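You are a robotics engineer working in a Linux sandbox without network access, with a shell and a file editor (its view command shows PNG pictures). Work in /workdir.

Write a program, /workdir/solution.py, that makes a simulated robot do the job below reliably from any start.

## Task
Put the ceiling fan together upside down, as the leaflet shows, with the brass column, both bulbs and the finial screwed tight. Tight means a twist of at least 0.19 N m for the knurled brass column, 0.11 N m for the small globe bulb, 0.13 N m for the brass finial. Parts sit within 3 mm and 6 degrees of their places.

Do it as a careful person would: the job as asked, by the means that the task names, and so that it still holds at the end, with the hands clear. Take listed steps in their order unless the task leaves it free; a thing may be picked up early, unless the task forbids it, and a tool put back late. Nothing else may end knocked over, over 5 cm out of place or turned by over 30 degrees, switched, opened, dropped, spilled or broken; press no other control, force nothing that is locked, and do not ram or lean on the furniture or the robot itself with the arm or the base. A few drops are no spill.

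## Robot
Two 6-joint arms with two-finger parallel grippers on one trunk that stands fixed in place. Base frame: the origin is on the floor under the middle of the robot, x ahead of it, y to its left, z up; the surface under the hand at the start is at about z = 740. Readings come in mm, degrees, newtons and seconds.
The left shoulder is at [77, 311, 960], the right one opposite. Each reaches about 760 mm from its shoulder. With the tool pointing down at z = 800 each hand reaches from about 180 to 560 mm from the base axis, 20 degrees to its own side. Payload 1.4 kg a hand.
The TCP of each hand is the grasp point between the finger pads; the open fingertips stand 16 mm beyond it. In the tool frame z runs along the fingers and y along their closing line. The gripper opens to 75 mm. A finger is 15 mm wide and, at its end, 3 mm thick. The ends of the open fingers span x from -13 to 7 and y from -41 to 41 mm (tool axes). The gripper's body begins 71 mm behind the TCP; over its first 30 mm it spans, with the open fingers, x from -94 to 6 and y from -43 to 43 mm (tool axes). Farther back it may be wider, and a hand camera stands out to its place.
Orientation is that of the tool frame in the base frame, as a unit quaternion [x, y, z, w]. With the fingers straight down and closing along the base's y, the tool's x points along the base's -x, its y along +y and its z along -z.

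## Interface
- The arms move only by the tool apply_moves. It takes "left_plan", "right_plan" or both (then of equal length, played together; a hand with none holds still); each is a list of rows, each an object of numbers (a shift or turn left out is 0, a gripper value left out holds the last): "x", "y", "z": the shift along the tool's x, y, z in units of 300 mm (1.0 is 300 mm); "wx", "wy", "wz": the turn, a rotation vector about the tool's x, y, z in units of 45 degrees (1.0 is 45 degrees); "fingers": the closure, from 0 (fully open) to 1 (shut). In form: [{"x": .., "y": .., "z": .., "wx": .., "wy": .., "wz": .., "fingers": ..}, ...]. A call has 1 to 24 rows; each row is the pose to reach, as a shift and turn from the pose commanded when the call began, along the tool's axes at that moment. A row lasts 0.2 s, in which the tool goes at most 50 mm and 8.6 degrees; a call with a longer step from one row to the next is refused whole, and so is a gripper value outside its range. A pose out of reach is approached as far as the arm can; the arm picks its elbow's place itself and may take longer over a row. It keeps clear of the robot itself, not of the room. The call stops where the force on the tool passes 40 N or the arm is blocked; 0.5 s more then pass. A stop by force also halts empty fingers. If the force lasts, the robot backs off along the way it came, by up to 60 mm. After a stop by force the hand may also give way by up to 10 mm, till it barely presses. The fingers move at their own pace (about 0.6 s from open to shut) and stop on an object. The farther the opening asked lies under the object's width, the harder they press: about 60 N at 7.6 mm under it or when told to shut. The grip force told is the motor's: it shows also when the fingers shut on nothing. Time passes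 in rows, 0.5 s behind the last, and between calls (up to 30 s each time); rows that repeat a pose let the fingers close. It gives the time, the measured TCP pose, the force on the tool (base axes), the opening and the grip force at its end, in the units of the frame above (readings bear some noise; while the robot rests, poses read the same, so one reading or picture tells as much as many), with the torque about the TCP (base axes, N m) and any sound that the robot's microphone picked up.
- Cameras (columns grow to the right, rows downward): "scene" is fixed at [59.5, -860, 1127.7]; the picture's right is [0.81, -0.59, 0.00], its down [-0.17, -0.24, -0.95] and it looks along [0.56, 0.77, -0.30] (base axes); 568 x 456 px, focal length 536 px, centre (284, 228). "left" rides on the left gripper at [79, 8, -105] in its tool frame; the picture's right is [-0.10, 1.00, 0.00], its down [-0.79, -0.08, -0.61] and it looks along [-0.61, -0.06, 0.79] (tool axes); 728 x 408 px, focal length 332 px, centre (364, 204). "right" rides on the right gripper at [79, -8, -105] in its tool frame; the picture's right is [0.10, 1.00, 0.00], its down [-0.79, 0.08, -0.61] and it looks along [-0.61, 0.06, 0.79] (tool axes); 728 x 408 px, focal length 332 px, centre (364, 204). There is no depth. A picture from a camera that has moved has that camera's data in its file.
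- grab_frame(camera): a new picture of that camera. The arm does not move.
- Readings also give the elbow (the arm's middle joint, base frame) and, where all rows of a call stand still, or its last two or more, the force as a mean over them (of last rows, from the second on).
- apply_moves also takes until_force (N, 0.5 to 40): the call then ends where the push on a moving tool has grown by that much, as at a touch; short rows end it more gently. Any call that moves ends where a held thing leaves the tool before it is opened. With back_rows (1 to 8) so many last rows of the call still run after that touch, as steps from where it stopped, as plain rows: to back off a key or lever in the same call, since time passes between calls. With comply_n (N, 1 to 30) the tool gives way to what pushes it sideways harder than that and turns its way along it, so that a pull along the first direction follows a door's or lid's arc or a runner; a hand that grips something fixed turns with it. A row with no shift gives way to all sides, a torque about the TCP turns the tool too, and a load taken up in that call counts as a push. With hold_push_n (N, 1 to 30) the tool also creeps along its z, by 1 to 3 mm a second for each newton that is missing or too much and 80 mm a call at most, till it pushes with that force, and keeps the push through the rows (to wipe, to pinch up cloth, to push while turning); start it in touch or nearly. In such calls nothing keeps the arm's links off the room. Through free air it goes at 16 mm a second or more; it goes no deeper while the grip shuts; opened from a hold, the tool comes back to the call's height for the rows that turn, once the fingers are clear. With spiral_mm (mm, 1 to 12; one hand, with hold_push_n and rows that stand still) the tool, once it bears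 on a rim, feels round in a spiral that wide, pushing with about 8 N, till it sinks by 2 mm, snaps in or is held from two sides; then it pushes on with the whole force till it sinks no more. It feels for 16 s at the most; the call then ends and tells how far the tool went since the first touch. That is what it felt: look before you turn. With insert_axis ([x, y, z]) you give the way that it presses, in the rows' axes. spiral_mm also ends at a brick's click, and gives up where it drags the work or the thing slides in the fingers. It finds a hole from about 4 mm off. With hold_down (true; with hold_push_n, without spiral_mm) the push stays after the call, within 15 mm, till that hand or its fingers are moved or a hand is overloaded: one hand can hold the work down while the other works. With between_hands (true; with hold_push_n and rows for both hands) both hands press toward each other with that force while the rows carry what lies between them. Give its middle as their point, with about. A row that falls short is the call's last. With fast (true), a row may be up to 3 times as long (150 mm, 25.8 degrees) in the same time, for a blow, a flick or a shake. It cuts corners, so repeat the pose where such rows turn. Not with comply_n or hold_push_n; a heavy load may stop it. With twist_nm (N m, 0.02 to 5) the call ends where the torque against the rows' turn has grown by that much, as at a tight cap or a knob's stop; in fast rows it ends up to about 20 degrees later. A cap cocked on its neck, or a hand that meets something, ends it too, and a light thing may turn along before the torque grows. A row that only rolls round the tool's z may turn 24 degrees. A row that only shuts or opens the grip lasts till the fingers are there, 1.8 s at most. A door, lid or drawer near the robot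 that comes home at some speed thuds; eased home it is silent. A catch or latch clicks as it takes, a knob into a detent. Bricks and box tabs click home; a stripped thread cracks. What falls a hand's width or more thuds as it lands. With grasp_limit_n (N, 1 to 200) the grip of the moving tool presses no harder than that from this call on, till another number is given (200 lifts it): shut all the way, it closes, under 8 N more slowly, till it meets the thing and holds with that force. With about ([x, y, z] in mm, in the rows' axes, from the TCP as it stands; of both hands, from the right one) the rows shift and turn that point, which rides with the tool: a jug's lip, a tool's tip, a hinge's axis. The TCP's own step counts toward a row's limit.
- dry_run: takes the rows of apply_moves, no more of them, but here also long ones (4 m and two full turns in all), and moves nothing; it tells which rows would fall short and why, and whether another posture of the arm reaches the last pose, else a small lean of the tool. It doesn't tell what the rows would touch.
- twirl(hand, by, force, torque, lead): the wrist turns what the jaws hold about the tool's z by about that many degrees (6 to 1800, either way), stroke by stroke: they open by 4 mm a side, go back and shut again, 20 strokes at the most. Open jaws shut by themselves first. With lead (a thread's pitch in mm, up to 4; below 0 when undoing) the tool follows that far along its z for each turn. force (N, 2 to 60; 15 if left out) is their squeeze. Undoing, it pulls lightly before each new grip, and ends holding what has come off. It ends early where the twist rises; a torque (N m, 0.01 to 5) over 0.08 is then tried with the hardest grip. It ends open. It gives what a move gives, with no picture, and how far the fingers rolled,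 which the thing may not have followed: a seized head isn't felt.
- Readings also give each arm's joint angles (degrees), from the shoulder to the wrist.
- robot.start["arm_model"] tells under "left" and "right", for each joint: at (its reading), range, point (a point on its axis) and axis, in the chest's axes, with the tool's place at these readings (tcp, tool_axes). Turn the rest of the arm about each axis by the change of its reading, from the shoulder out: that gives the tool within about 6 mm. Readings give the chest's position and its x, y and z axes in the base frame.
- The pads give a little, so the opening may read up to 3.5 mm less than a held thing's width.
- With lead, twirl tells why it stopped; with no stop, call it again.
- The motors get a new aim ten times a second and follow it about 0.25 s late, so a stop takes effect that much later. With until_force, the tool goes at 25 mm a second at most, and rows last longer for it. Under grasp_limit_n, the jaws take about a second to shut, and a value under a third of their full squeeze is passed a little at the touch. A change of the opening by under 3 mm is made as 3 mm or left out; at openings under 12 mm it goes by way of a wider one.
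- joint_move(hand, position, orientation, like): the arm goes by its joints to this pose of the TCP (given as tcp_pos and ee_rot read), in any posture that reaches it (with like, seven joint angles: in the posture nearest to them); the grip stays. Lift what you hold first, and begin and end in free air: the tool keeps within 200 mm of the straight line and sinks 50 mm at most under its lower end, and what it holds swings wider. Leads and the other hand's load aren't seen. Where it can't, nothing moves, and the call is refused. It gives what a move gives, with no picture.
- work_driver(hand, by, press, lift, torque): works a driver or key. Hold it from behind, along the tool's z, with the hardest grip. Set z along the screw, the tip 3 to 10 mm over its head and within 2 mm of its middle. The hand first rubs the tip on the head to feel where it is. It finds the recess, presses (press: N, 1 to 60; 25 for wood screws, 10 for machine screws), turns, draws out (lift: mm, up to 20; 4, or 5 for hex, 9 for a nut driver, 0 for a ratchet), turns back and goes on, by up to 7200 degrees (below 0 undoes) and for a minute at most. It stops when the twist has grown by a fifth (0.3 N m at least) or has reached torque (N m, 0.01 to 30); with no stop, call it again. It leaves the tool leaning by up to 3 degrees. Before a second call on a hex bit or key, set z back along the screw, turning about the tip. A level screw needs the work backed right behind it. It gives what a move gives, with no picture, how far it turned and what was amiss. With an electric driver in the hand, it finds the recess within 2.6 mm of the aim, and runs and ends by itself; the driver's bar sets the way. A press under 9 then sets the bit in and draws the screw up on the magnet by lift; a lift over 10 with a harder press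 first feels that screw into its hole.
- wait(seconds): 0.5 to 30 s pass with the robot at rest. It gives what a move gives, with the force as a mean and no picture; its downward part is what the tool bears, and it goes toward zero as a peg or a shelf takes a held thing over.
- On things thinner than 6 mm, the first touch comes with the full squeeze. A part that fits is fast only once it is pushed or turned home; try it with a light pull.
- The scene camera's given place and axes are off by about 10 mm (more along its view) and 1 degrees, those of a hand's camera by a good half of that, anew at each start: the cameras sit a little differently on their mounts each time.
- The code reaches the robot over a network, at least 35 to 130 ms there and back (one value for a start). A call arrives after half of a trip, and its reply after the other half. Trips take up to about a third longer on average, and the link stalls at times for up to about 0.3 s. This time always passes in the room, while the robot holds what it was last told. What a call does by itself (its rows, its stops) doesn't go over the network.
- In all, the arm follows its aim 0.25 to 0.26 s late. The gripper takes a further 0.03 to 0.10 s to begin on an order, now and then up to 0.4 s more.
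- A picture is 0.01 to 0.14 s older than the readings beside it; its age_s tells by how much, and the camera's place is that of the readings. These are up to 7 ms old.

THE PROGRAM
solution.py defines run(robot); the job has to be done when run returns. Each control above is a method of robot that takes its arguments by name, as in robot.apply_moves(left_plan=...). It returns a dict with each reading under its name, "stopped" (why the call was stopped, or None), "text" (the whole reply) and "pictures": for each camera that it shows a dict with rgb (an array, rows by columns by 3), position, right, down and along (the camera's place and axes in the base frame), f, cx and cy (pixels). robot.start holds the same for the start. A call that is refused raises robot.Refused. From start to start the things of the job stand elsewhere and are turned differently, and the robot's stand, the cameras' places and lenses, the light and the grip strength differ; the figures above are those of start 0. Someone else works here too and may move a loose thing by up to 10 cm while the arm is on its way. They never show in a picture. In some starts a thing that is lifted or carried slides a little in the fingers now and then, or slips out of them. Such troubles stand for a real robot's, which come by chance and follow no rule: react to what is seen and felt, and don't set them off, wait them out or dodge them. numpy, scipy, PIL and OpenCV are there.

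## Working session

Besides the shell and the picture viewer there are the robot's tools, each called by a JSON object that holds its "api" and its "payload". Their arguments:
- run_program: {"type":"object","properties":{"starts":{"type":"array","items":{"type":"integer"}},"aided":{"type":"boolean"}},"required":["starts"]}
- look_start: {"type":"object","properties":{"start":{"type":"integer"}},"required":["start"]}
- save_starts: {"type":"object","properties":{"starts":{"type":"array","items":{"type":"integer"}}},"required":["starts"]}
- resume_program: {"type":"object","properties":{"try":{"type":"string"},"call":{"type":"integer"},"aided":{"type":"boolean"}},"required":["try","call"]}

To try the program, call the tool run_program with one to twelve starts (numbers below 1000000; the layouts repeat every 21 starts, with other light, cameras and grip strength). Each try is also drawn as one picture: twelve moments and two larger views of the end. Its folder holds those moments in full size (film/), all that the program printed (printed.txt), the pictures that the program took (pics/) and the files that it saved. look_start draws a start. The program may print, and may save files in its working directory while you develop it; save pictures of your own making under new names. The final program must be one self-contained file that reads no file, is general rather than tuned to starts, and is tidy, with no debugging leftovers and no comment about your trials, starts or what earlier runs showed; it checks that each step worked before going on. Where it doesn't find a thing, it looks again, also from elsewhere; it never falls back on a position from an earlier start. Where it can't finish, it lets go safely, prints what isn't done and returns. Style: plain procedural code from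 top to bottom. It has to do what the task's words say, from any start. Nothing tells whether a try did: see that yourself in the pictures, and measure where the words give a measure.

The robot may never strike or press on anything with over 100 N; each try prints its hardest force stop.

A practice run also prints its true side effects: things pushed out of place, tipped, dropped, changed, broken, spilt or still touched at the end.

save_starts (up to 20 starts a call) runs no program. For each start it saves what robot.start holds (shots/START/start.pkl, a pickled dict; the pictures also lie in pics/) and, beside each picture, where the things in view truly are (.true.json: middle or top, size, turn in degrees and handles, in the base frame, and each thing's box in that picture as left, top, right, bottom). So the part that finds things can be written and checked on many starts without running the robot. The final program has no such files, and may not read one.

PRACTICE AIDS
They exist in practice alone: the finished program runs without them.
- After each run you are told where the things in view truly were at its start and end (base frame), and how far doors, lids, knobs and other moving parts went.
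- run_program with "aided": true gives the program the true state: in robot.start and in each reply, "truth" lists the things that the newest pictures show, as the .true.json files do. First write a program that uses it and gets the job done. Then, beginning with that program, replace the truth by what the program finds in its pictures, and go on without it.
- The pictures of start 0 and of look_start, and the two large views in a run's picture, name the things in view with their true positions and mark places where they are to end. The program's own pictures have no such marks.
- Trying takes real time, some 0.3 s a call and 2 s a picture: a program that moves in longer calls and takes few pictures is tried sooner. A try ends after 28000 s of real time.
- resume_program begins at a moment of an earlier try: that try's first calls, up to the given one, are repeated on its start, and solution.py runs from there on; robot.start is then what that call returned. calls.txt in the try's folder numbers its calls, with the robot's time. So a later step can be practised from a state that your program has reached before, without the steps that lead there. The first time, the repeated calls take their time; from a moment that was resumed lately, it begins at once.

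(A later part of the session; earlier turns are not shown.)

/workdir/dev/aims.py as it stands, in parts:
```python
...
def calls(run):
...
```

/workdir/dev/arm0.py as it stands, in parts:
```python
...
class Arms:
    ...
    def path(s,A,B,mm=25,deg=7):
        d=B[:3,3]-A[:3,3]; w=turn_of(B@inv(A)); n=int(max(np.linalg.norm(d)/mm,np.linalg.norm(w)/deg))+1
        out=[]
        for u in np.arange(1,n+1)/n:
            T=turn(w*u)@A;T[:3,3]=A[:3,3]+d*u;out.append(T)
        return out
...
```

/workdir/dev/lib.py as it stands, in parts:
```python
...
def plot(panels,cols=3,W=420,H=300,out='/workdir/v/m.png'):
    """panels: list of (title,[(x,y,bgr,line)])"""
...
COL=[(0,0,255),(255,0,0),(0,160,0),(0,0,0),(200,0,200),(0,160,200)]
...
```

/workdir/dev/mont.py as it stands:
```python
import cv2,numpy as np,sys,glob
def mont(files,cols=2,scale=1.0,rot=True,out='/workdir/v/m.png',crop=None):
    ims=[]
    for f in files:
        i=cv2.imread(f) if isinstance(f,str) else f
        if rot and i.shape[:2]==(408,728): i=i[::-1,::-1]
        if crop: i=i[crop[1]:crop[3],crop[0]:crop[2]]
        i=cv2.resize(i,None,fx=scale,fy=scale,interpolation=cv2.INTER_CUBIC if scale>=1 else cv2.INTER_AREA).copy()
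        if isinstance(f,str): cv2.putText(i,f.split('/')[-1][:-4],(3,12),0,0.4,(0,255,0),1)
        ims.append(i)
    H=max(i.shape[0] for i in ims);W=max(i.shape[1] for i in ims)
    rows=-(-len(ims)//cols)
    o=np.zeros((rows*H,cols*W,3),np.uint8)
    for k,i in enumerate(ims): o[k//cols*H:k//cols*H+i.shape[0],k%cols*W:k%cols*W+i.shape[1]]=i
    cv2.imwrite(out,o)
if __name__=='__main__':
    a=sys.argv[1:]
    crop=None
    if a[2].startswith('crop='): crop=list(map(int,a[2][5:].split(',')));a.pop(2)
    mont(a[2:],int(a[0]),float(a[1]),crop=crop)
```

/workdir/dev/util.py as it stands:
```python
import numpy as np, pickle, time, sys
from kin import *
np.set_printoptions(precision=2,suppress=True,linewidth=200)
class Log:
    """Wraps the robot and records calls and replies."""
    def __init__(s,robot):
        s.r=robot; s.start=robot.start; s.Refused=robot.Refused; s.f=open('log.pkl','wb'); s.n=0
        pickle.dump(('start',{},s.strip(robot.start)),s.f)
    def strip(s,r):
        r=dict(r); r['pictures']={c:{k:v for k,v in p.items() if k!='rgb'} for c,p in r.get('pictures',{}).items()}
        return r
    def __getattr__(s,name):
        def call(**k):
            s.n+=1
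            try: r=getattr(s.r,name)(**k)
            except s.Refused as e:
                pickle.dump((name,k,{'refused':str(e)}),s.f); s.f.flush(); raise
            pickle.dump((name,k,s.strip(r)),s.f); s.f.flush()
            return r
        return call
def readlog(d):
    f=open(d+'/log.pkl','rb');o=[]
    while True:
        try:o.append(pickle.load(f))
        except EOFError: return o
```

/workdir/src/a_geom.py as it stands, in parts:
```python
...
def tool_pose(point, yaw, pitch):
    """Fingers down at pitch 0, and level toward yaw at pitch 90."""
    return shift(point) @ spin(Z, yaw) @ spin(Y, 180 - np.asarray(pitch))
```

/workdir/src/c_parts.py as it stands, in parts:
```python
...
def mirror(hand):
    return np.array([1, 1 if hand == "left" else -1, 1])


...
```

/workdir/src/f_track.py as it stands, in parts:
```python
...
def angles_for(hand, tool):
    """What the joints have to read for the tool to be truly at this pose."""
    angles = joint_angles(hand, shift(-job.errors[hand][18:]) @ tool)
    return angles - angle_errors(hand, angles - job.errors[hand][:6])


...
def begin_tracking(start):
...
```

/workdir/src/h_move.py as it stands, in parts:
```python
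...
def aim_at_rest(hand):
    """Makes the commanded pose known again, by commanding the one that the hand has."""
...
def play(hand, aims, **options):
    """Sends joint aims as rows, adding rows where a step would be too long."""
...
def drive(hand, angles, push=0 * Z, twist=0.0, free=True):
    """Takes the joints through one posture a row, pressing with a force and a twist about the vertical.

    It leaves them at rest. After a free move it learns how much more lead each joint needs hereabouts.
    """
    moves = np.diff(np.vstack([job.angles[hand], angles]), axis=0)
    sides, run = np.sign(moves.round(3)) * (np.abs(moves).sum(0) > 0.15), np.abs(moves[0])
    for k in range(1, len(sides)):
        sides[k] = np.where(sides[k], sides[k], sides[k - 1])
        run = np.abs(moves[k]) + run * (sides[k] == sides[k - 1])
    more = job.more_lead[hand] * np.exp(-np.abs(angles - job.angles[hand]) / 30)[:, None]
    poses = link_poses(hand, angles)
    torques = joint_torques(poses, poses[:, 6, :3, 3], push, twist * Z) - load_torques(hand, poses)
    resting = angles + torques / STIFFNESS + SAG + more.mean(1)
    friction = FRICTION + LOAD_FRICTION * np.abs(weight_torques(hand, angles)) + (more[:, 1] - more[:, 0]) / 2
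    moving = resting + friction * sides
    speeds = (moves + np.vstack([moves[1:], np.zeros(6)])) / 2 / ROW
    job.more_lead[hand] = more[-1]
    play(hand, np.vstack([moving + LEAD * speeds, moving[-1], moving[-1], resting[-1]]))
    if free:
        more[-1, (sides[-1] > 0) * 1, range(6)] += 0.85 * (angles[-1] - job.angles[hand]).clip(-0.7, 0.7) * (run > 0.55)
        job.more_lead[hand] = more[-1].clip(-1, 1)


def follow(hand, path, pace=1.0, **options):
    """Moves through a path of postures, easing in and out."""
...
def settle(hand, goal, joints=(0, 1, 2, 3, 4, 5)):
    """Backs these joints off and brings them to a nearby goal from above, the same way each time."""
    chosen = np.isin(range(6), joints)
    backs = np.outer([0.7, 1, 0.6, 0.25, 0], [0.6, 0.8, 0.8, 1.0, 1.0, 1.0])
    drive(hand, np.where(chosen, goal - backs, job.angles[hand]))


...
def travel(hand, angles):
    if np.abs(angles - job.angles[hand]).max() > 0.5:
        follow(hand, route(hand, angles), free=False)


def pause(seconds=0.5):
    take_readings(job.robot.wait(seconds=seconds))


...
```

```bash
cd /workdir; cat > solution.py <<'E'
import sys
sys.path.insert(0,'/workdir/dev')
exec(open('/workdir/dev/lib.py').read())
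for f in ('hooks','exp1','exp2'): exec(compile(open('/workdir/dev/%s.py'%f).read(),f,'exec'))
def run(robot):
    job.robot=Log(robot);begin_tracking(robot.start);job.aims={};job.more_lead={h:np.zeros((2,6)) for h in HANDS}
    for h in HANDS: aim_at_rest(h)
    k=int(os.getcwd().split('start')[-1]);h=HANDS[k%2];s=1 if h=='left' else -1
    q=angles_for(h,tool_pose([500,150*s,1000],-20*s,50));follow(h,[q],free=False)
    dice=np.random.default_rng(k);f=np.array([.5,1.5,1.1,.8,.7,.6]);out=[]
    W=np.array([0,0,0,1,1,0.]);ALL=np.ones(6)
    pats={'A':([-1.2]*3,[0]*3),'B':([-2]*3,[0]*4),'C':([-1.2]*3,[0]*6),'D':([-1.2]*3,[-.8,-.5,-.3,-.2,-.1,0,0,0]),'E':([-1.2]*3,[.5,0,0,0]),'F':([-1.2]*3,[0])}
    names={0:'ABC',1:'DEF',2:'AD',3:''}[k//2%4]
    m=ALL if k//2%4==2 else W
    for p in names:
        for i in range(14):
            g=q+dice.uniform(-.3,.3,6)*m;b,fw=pats[p]
            play(h,[g+(x-f)*m for x in b]+[g+(x+f)*m for x in fw]+([g] if p!='F' else []));e=job.angles[h]-g
            if p=='F': pause(1.0);say(p,'late',job.angles[h]-g-e)
            say(p,e);out.append((p,e))
    if not names:
        for d,kick in ((.1,0),(.1,.35),(.2,0),(.05,.5)):
            g=q.copy();play(h,[g-(1.2+f)*W]*3+[g+f*W]*3)
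            for i in range(16):
                a=job.angles[h];g=g+d*W;play(h,[g+(f+kick)*W,g+f*W,g+f*W]);say('inc',d,kick,(job.angles[h]-a)[3:5],(job.angles[h]-g)[3:5])
    for p in names:
        E=np.array([e for n,e in out if n==p])[1:];print(p,'mean',E.mean(0),'std',E.std(0))
E
```

```text
(no output)
```

{"api": "run_program", "payload": {"starts": [0,1,2,3,4,6]}}

```text
start 0: the program ran to its end; ended at 100 s after 45 calls; force stops 0; side effects: none; picture: runs/013_start0/film.png
truly, at the start (base frame, mm): ceiling fan motor middle [565.0, 0.0, 835.0], turned -90.0 degrees; fan paddle middle [498.0, 521.0, 754.0], turned -35.0 degrees; fan paddle middle [507.0, 325.0, 764.0], turned 0.0 degrees; fan paddle middle [507.0, -325.0, 764.0], turned 0.0 degrees; fan paddle middle [507.0, -450.0, 764.0], turned 0.0 degrees; hub cover middle [565.0, 185.0, 766.0], turned -90.0 degrees; lamp pan middle [740.0, 390.0, 762.0], turned -90.0 degrees; amber lamp shade middle [763.0, -429.0, 801.0], turned -96.0 degrees; thick black washer middle [336.0, 172.0, 752.0], turned 125.0 degrees; knurled brass column middle [395.0, 45.0, 799.0], turned -90.0 degrees; small globe bulb middle [469.0, -172.0, 761.0], turned -84.0 degrees; small globe bulb middle [719.0, -62.0, 761.0], turned -24.0 degrees; brass finial middle [355.0, -89.0, 761.0], turned -170.0 degrees; tan felt board middle [585.0, 0.0, 756.0], turned -90.0 degrees
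truly, at the end (base frame, mm): ceiling fan motor middle [565.0, 0.0, 835.0], turned -90.0 degrees; fan paddle middle [498.0, 521.0, 754.0], turned -35.0 degrees; fan paddle middle [507.0, 325.0, 764.0], turned 0.0 degrees; fan paddle middle [507.0, -325.0, 764.0], turned 0.0 degrees; fan paddle middle [507.0, -450.0, 764.0], turned 0.0 degrees; hub cover middle [565.0, 185.0, 766.0], turned -90.0 degrees; lamp pan middle [740.0, 390.0, 762.0], turned -90.0 degrees; amber lamp shade middle [763.0, -429.0, 801.0], turned -96.0 degrees; thick black washer middle [336.0, 172.0, 752.0], turned 125.0 degrees; knurled brass column middle [395.0, 45.0, 799.0], turned -90.0 degrees; small globe bulb middle [469.0, -172.0, 761.0], turned -84.0 degrees; small globe bulb middle [719.0, -62.0, 761.0], turned -24.0 degrees; brass finial middle [355.0, -89.0, 761.0], turned -170.0 degrees; tan felt board middle [585.0, 0.0, 756.0], turned -90.0 degrees
A mean [-0.05 -0.15  0.1  -0.16 -0.18 -0.07] std [0.04 0.01 0.01 0.15 0.13 0.03]
B mean [-0.05 -0.14  0.09 -0.34 -0.12 -0.06] std [0.04 0.01 0.02 0.15 0.11 0.  ]
C mean [-0.03 -0.14  0.14 -0.31 -0.08 -0.06] std [0.03 0.03 0.03 0.24 0.11 0.  ]

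start 1: the program ran to its end; ended at 104 s after 45 calls; force stops 0; side effects: none; picture: runs/013_start1/film.png
truly, at the start (base frame, mm): ceiling fan motor middle [563.0, -44.0, 835.0], turned -90.0 degrees; fan paddle middle [507.0, 406.0, 764.0], turned 0.0 degrees; fan paddle middle [506.0, 281.0, 764.0], turned 0.0 degrees; fan paddle middle [504.0, -369.0, 764.0], turned 0.0 degrees; fan paddle middle [503.0, -494.0, 764.0], turned 0.0 degrees; hub cover middle [564.0, 141.0, 766.0], turned -90.0 degrees; lamp pan middle [740.0, 345.0, 762.0], turned -90.0 degrees; amber lamp shade middle [737.0, -435.0, 801.0], turned -90.0 degrees; thick black washer middle [419.0, -101.0, 753.0], turned -64.0 degrees; knurled brass column middle [393.0, 2.0, 799.0], turned -90.0 degrees; small globe bulb middle [433.0, -263.0, 761.0], turned 77.0 degrees; small globe bulb middle [659.0, -174.0, 761.0], turned 89.0 degrees; brass finial middle [431.0, -178.0, 761.0], turned 91.0 degrees; tan felt board middle [583.0, -44.0, 756.0], turned -90.0 degrees
truly, at the end (base frame, mm): ceiling fan motor middle [563.0, -44.0, 835.0], turned -90.0 degrees; fan paddle middle [507.0, 406.0, 764.0], turned 0.0 degrees; fan paddle middle [506.0, 281.0, 764.0], turned 0.0 degrees; fan paddle middle [504.0, -369.0, 764.0], turned 0.0 degrees; fan paddle middle [503.0, -494.0, 764.0], turned 0.0 degrees; hub cover middle [564.0, 141.0, 766.0], turned -90.0 degrees; lamp pan middle [740.0, 345.0, 762.0], turned -90.0 degrees; amber lamp shade middle [737.0, -435.0, 801.0], turned -90.0 degrees; thick black washer middle [419.0, -101.0, 753.0], turned -64.0 degrees; knurled brass column middle [393.0, 2.0, 799.0], turned -90.0 degrees; small globe bulb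 middle [433.0, -263.0, 761.0], turned 77.0 degrees; small globe bulb middle [659.0, -174.0, 761.0], turned 89.0 degrees; brass finial middle [431.0, -178.0, 761.0], turned 91.0 degrees; tan felt board middle [583.0, -44.0, 756.0], turned -90.0 degrees
A mean [ 0.12 -0.2   0.15 -0.27 -0.23 -0.24] std [0.04 0.02 0.04 0.23 0.17 0.  ]
B mean [ 0.07 -0.17  0.1  -0.33 -0.22 -0.24] std [0.04 0.02 0.03 0.19 0.18 0.  ]
C mean [ 0.08 -0.15  0.1  -0.35 -0.18 -0.17] std [0.07 0.02 0.02 0.23 0.12 0.05]

start 2: the program ran to its end; ended at 121 s after 59 calls; force stops 0; side effects: none; picture: runs/013_start2/film.png
truly, at the start (base frame, mm): ceiling fan motor middle [565.0, -50.0, 835.0], turned -90.0 degrees; fan paddle middle [507.0, 400.0, 764.0], turned 0.0 degrees; fan paddle middle [507.0, 275.0, 764.0], turned 0.0 degrees; fan paddle middle [507.0, -375.0, 764.0], turned 0.0 degrees; fan paddle middle [507.0, -500.0, 764.0], turned 0.0 degrees; hub cover middle [565.0, 135.0, 766.0], turned -90.0 degrees; lamp pan middle [743.0, 397.0, 762.0], turned 91.0 degrees; amber lamp shade middle [779.0, -489.0, 801.0], turned -101.0 degrees; thick black washer middle [345.0, -117.0, 753.0], turned -81.0 degrees; knurled brass column middle [395.0, -5.0, 799.0], turned -90.0 degrees; small globe bulb middle [481.0, -172.0, 761.0], turned 9.0 degrees; small globe bulb middle [729.0, -37.0, 761.0], turned 50.0 degrees; brass finial middle [539.0, -167.0, 761.0], turned 86.0 degrees; tan felt board middle [585.0, -50.0, 756.0], turned -90.0 degrees
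truly, at the end (base frame, mm): ceiling fan motor middle [565.0, -50.0, 835.0], turned -90.0 degrees; fan paddle middle [507.0, 400.0, 764.0], turned 0.0 degrees; fan paddle middle [507.0, 275.0, 764.0], turned 0.0 degrees; fan paddle middle [507.0, -375.0, 764.0], turned 0.0 degrees; fan paddle middle [507.0, -500.0, 764.0], turned 0.0 degrees; hub cover middle [565.0, 135.0, 766.0], turned -90.0 degrees; lamp pan middle [743.0, 397.0, 762.0], turned 91.0 degrees; amber lamp shade middle [779.0, -489.0, 801.0], turned -101.0 degrees; thick black washer middle [345.0, -117.0, 753.0], turned -81.0 degrees; knurled brass column middle [395.0, -5.0, 799.0], turned -90.0 degrees; small globe bulb middle [481.0, -172.0, 761.0], turned 9.0 degrees; small globe bulb middle [729.0, -37.0, 761.0], turned 50.0 degrees; brass finial middle [539.0, -167.0, 761.0], turned 86.0 degrees; tan felt board middle [585.0, -50.0, 756.0], turned -90.0 degrees
D mean [ 0.04 -0.09  0.36 -0.14 -0.29  0.24] std [0.06 0.02 0.08 0.21 0.18 0.  ]
E mean [ 0.02 -0.08  0.22 -0.17 -0.11  0.23] std [0.08 0.03 0.04 0.27 0.12 0.04]
F mean [-0.05 -0.09  0.18 -0.54 -0.43  0.13] std [0.06 0.03 0.03 0.16 0.14 0.03]

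start 3: the program ran to its end; ended at 121 s after 59 calls; force stops 0; side effects: none; picture: runs/013_start3/film.png
truly, at the start (base frame, mm): ceiling fan motor middle [543.0, -52.0, 835.0], turned 18.0 degrees; fan paddle middle [504.0, 404.0, 764.0], turned 1.0 degrees; fan paddle middle [506.0, 279.0, 764.0], turned 1.0 degrees; fan paddle middle [516.0, -370.0, 764.0], turned 1.0 degrees; fan paddle middle [518.0, -495.0, 764.0], turned 1.0 degrees; hub cover middle [566.0, 140.0, 766.0], turned -89.0 degrees; lamp pan middle [738.0, 348.0, 762.0], turned -89.0 degrees; amber lamp shade middle [750.0, -432.0, 801.0], turned -89.0 degrees; thick black washer middle [361.0, -54.0, 753.0], turned -76.0 degrees; knurled brass column middle [398.0, -2.0, 799.0], turned -89.0 degrees; small globe bulb middle [434.0, -298.0, 761.0], turned -174.0 degrees; small globe bulb middle [642.0, -210.0, 761.0], turned 103.0 degrees; brass finial middle [521.0, -272.0, 761.0], turned -167.0 degrees
truly, at the end (base frame, mm): ceiling fan motor middle [543.0, -52.0, 835.0], turned 18.0 degrees; fan paddle middle [504.0, 404.0, 764.0], turned 1.0 degrees; fan paddle middle [506.0, 279.0, 764.0], turned 1.0 degrees; fan paddle middle [516.0, -370.0, 764.0], turned 1.0 degrees; fan paddle middle [518.0, -495.0, 764.0], turned 1.0 degrees; hub cover middle [566.0, 140.0, 766.0], turned -89.0 degrees; lamp pan middle [738.0, 348.0, 762.0], turned -89.0 degrees; amber lamp shade middle [750.0, -432.0, 801.0], turned -89.0 degrees; thick black washer middle [361.0, -54.0, 753.0], turned -76.0 degrees; knurled brass column middle [398.0, -2.0, 799.0], turned -89.0 degrees; small globe bulb middle [434.0, -298.0, 761.0], turned -174.0 degrees; small globe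 bulb middle [642.0, -210.0, 761.0], turned 103.0 degrees; brass finial middle [521.0, -272.0, 761.0], turned -167.0 degrees; tan felt board middle [589.0, -44.0, 756.0], turned -89.0 degrees
D mean [-0.02 -0.39  0.27 -0.23 -0.11 -0.12] std [0.05 0.04 0.09 0.14 0.13 0.04]
E mean [-0.01 -0.31  0.14 -0.26  0.08 -0.05] std [0.05 0.03 0.03 0.2  0.09 0.03]
F mean [-0.02 -0.23  0.03 -0.42 -0.26 -0.07] std [0.08 0.04 0.06 0.22 0.16 0.04]

start 4: the program ran to its end; ended at 86 s after 31 calls; force stops 0; side effects: none; picture: runs/013_start4/film.png
truly, at the start (base frame, mm): ceiling fan motor middle [565.0, -50.0, 835.0], turned -90.0 degrees; fan paddle middle [533.0, 498.0, 753.0], turned -7.0 degrees; fan paddle middle [507.0, 275.0, 764.0], turned 0.0 degrees; fan paddle middle [507.0, -375.0, 764.0], turned 0.0 degrees; fan paddle middle [507.0, -500.0, 764.0], turned 0.0 degrees; hub cover middle [565.0, 135.0, 766.0], turned -90.0 degrees; lamp pan middle [740.0, 340.0, 762.0], turned -90.0 degrees; amber lamp shade middle [743.0, -467.0, 801.0], turned -99.0 degrees; thick black washer middle [429.0, 64.0, 753.0], turned -18.0 degrees; knurled brass column middle [395.0, -5.0, 799.0], turned -90.0 degrees; small globe bulb middle [441.0, -207.0, 761.0], turned 126.0 degrees; small globe bulb middle [787.0, -271.0, 761.0], turned 21.0 degrees; brass finial middle [358.0, -269.0, 761.0], turned -129.0 degrees
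truly, at the end (base frame, mm): ceiling fan motor middle [565.0, -50.0, 835.0], turned -90.0 degrees; fan paddle middle [533.0, 498.0, 753.0], turned -7.0 degrees; fan paddle middle [507.0, 275.0, 764.0], turned 0.0 degrees; fan paddle middle [507.0, -375.0, 764.0], turned 0.0 degrees; fan paddle middle [507.0, -500.0, 764.0], turned 0.0 degrees; hub cover middle [565.0, 135.0, 766.0], turned -90.0 degrees; lamp pan middle [740.0, 340.0, 762.0], turned -90.0 degrees; amber lamp shade middle [743.0, -467.0, 801.0], turned -99.0 degrees; thick black washer middle [429.0, 64.0, 753.0], turned -18.0 degrees; knurled brass column middle [395.0, -5.0, 799.0], turned -90.0 degrees; small globe bulb middle [441.0, -207.0, 761.0], turned 126.0 degrees; small globe bulb middle [787.0, -271.0, 761.0], turned 21.0 degrees; brass finial middle [358.0, -269.0, 761.0], turned -129.0 degrees; tan felt board middle [585.0, -50.0, 756.0], turned -90.0 degrees
A mean [ 0.01  0.65  0.39  0.02 -0.06 -0.28] std [0.19 0.23 0.32 0.23 0.17 0.17]
D mean [-0.01  0.38  0.29 -0.14  0.06 -0.27] std [0.12 0.09 0.15 0.16 0.13 0.08]

start 6: the program ran to its end; ended at 94 s after 71 calls; force stops 0; side effects: none; picture: runs/013_start6/film.png
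truly, at the start (base frame, mm): ceiling fan motor middle [515.0, 0.0, 835.0], turned -90.0 degrees; fan paddle middle [457.0, 450.0, 764.0], turned 0.0 degrees; fan paddle middle [457.0, 325.0, 764.0], turned 0.0 degrees; fan paddle middle [457.0, -325.0, 764.0], turned 0.0 degrees; fan paddle middle [457.0, -450.0, 764.0], turned 0.0 degrees; hub cover middle [447.0, 181.0, 766.0], turned -175.0 degrees; lamp pan middle [690.0, 390.0, 762.0], turned -90.0 degrees; amber lamp shade middle [710.0, -329.0, 801.0], turned 151.0 degrees; thick black washer middle [324.0, -42.0, 753.0], turned 32.0 degrees; knurled brass column middle [345.0, 45.0, 799.0], turned -90.0 degrees; small globe bulb middle [446.0, -198.0, 761.0], turned 172.0 degrees; small globe bulb middle [539.0, -171.0, 761.0], turned -129.0 degrees; brass finial middle [328.0, -188.0, 761.0], turned -110.0 degrees; tan felt board middle [535.0, 0.0, 756.0], turned -90.0 degrees
truly, at the end (base frame, mm): ceiling fan motor middle [515.0, 0.0, 835.0], turned -90.0 degrees; fan paddle middle [457.0, 450.0, 764.0], turned 0.0 degrees; fan paddle middle [457.0, 325.0, 764.0], turned 0.0 degrees; fan paddle middle [457.0, -325.0, 764.0], turned 0.0 degrees; fan paddle middle [457.0, -450.0, 764.0], turned 0.0 degrees; hub cover middle [447.0, 181.0, 766.0], turned -175.0 degrees; lamp pan middle [690.0, 390.0, 762.0], turned -90.0 degrees; amber lamp shade middle [710.0, -329.0, 801.0], turned 151.0 degrees; thick black washer middle [324.0, -42.0, 753.0], turned 32.0 degrees; knurled brass column middle [345.0, 45.0, 799.0], turned -90.0 degrees; small globe bulb middle [446.0, -198.0, 761.0], turned 172.0 degrees; small globe bulb middle [539.0, -171.0, 761.0], turned -129.0 degrees; brass finial middle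 [328.0, -188.0, 761.0], turned -110.0 degrees; tan felt board middle [535.0, 0.0, 756.0], turned -90.0 degrees
```

```bash
cd /workdir/dev; cut -c8-70 ../runs/013_start6/trace.txt | paste - - | column -t | head -34; grep late ../runs/013_start2/trace.txt | head -6; python - <<'E'
from aims import *
P=[]
for run in ('013_start0','013_start1','013_start2','013_start3'):
    C=[c for c in calls(run) if len(c['A']) in range(4,13) and abs(c['q1'][0]-c['q0'][0])<1][1:]
    for j in (3,4):
        S=[]
        for i,n in enumerate(sorted({len(c['A']) for c in C})):
            cc=[c for c in C if len(c['A'])==n];S.append((np.array([c['A'][-2 if n>4 else -1,j] for c in cc]),np.array([c['q1'][j] for c in cc]),COL[i],0))
        P.append(('%s J%d q vs aim'%(run,j+1),S))
plot(P,4,380,330)
E
```

```text
  81.6 F late [-0.03 -0.   -0.01  0.19  0.31 -0.  ]
  84.6 F late [ 0.   -0.02  0.01  0.12  0.1   0.  ]
  87.6 F late [-0.05 -0.   -0.05  0.56  0.22 -0.  ]
  90.6 F late [ 0.01  0.01 -0.02  0.08  0.2   0.  ]
  93.6 F late [-0.06 -0.04  0.01  0.32  0.08  0.  ]
  96.6 F late [-0.01  0.08 -0.09  0.4   0.1  -0.  ]bash: column: command not found
```

View /workdir/v/m.png

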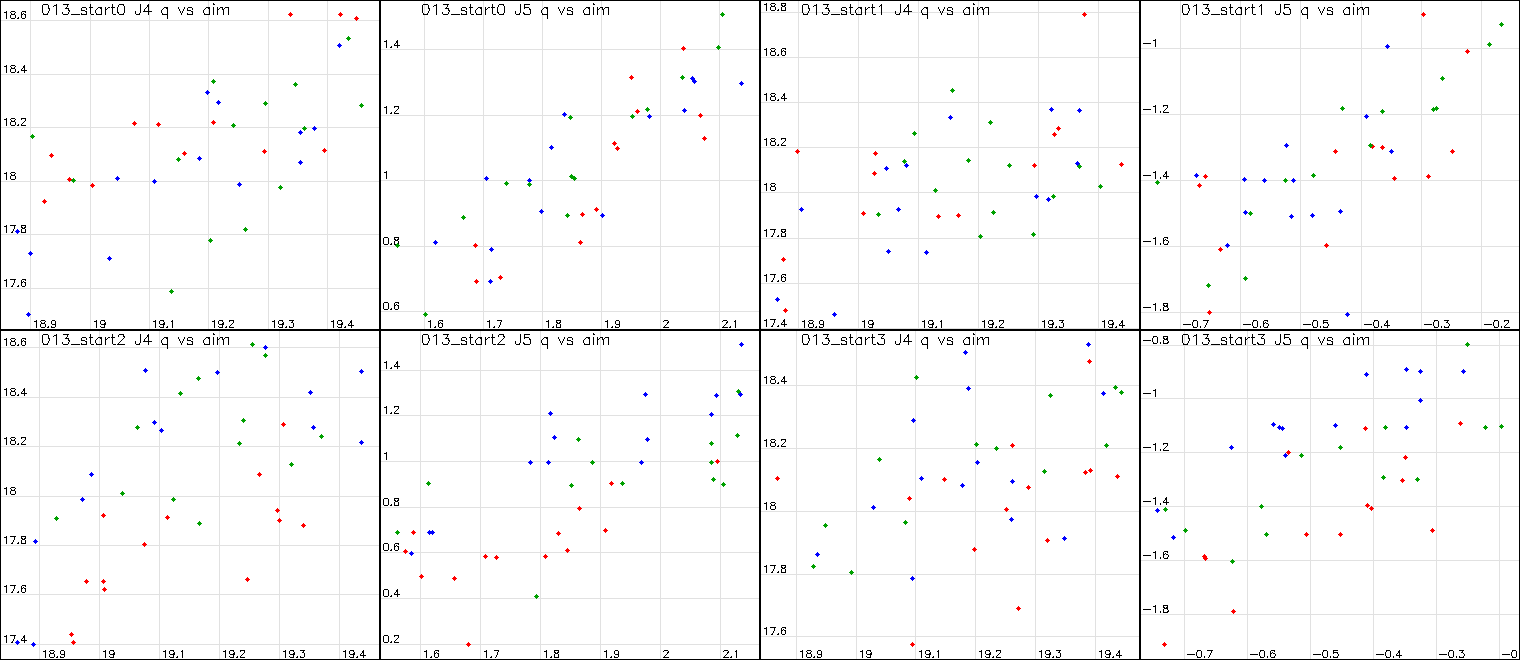

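```bash
cd /workdir/dev; cut -c12-70 ../runs/013_start6/trace.txt > /tmp/a; paste <(sed -n 1,16p /tmp/a) <(sed -n 17,32p /tmp/a) <(sed -n 33,48p /tmp/a) <(sed -n 49,64p /tmp/a)
```

```text
0.1 0 [0.83 0.01] [ 0.07 -0.14]	0.1 0.35 [0.48 0.59] [0.12 0.06]	0.2 0 [0.71 0.  ] [-0.04 -0.45]	0.05 0.5 [0.41 0.5 ] [0.6 0. ]
0.1 0 [0. 0.] [-0.03 -0.24]	0.1 0.35 [ 0.01 -0.01] [ 0.03 -0.05]	0.2 0 [0.27 0.71] [0.04 0.06]	0.05 0.5 [-0.    0.09] [0.55 0.04]
0.1 0 [-0.01  0.  ] [-0.15 -0.34]	0.1 0.35 [0.33 0.01] [ 0.25 -0.14]	0.2 0 [ 0.   -0.02] [-0.16 -0.16]	0.05 0.5 [-0.    0.02] [0.49 0.01]
0.1 0 [-0. -0.] [-0.25 -0.44]	0.1 0.35 [ 0. -0.] [ 0.16 -0.24]	0.2 0 [0.21 0.01] [-0.15 -0.35]	0.05 0.5 [0.09 0.  ] [ 0.53 -0.04]
0.1 0 [0.19 0.19] [-0.15 -0.35]	0.1 0.35 [0.17 0.18] [ 0.23 -0.16]	0.2 0 [0.19 0.21] [-0.16 -0.35]	0.05 0.5 [-0.03 -0.01] [ 0.46 -0.1 ]
0.1 0 [0.03 0.01] [-0.22 -0.44]	0.1 0.35 [0.01 0.02] [ 0.14 -0.24]	0.2 0 [ 0.21 -0.01] [-0.14 -0.56]	0.05 0.5 [0.34 0.1 ] [ 0.74 -0.05]
0.1 0 [ 0.06 -0.02] [-0.26 -0.56]	0.1 0.35 [0.2  0.37] [0.24 0.03]	0.2 0 [0.11 0.41] [-0.24 -0.35]	0.05 0.5 [ 0.11 -0.01] [ 0.8  -0.11]
0.1 0 [0.32 0.41] [-0.05 -0.25]	0.1 0.35 [0.01 0.  ] [ 0.15 -0.06]	0.2 0 [0.16 0.3 ] [-0.28 -0.25]	0.05 0.5 [0.1  0.03] [ 0.85 -0.13]
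0.1 0 [ 0. -0.] [-0.14 -0.35]	0.1 0.35 [0.29 0.11] [ 0.33 -0.05]	0.2 0 [0.43 0.02] [-0.05 -0.44]	0.05 0.5 [-0.   -0.03] [ 0.8  -0.21]
0.1 0 [-0.05 -0.01] [-0.29 -0.46]	0.1 0.35 [-0.01  0.02] [ 0.23 -0.14]	0.2 0 [0.48 0.78] [0.23 0.14]	0.05 0.5 [-0.04  0.4 ] [0.71 0.14]
0.1 0 [0.33 0.61] [-0.06  0.05]	0.1 0.35 [-0.   -0.02] [ 0.12 -0.26]	0.2 0 [-0.01 -0.02] [ 0.02 -0.07]	0.05 0.5 [0.01 0.1 ] [0.66 0.19]
0.1 0 [0.01 0.  ] [-0.14 -0.05]	0.1 0.35 [0.22 0.43] [0.24 0.07]	0.2 0 [0.44 0.01] [ 0.26 -0.26]	0.05 0.5 [-0.  0.] [0.61 0.15]
0.1 0 [0.4  0.09] [ 0.15 -0.06]	0.1 0.35 [-0.    0.06] [0.13 0.03]	0.2 0 [-0.05  0.  ] [ 0.02 -0.45]	0.05 0.5 [-0.    0.01] [0.56 0.11]
0.1 0 [0.01 0.02] [ 0.06 -0.14]	0.1 0.35 [0.29 0.12] [0.32 0.05]	0.2 0 [0.63 0.38] [ 0.44 -0.27]	0.05 0.5 [-0.   -0.03] [0.51 0.03]
0.1 0 [0.05 0.01] [ 0.01 -0.24]	0.1 0.35 [0.01 0.01] [ 0.23 -0.04]	0.2 0 [0.01 0.03] [ 0.25 -0.44]	0.05 0.5 [0.01 0.02] [ 0.46 -0.  ]
0.1 0 [-0.04 -0.02] [-0.13 -0.36]	0.1 0.35 [ 0.01 -0.  ] [ 0.14 -0.15]	0.2 0 [0.37 0.58] [ 0.42 -0.06]	0.05 0.5 [0.   0.02] [ 0.42 -0.03]
```

```bash
cd /workdir
python - <<'E'
p='/workdir/src/h_move.py';s=open(p).read()
s=s.replace('''        more[-1, (sides[-1] > 0) * 1, range(6)] += 0.85 * (angles[-1] - job.angles[hand]).clip(-0.7, 0.7) * (run > 0.55)
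''','''        short = (angles[-1] - job.angles[hand]).clip(-0.7, 0.7) * (run > 0.55)
        more[-1, (sides[-1] > 0) * 1, range(6)] += short * [0.6, 0.7, 0.7, 0.4, 0.4, 0.5]
''')
s=s.replace('backs = np.outer([0.7, 1, 0.6, 0.25, 0], [0.6, 0.8, 0.8, 1.0, 1.0, 1.0])','backs = np.outer([0.8, 1, 1, 0.55, 0.2, 0], [0.6, 0.8, 0.8, 1.2, 1.1, 1.1])')
open(p,'w').write(s)
E
cat > solution.py <<'E'
import sys
sys.path.insert(0,'/workdir/dev')
exec(open('/workdir/dev/lib.py').read())
for f in ('hooks','exp1','exp2'): exec(compile(open('/workdir/dev/%s.py'%f).read(),f,'exec'))
def run(robot):
    job.robot=Log(robot);begin_tracking(robot.start);job.aims={};job.more_lead={h:np.zeros((2,6)) for h in HANDS}
    for h in HANDS: aim_at_rest(h)
    for h in HANDS:
        for p,yaw,pitch in (((340,130,1020),-20,5),((500,230,1020),-10,25),((470,400,1000),10,20),((300,380,1000),0,5)):
            travel(h,angles_for(h,tool_pose(p*mirror(h),yaw*mirror(h)[1],pitch)));job.robot.grab_frame(camera=h)
E
```

```text
(no output)
```

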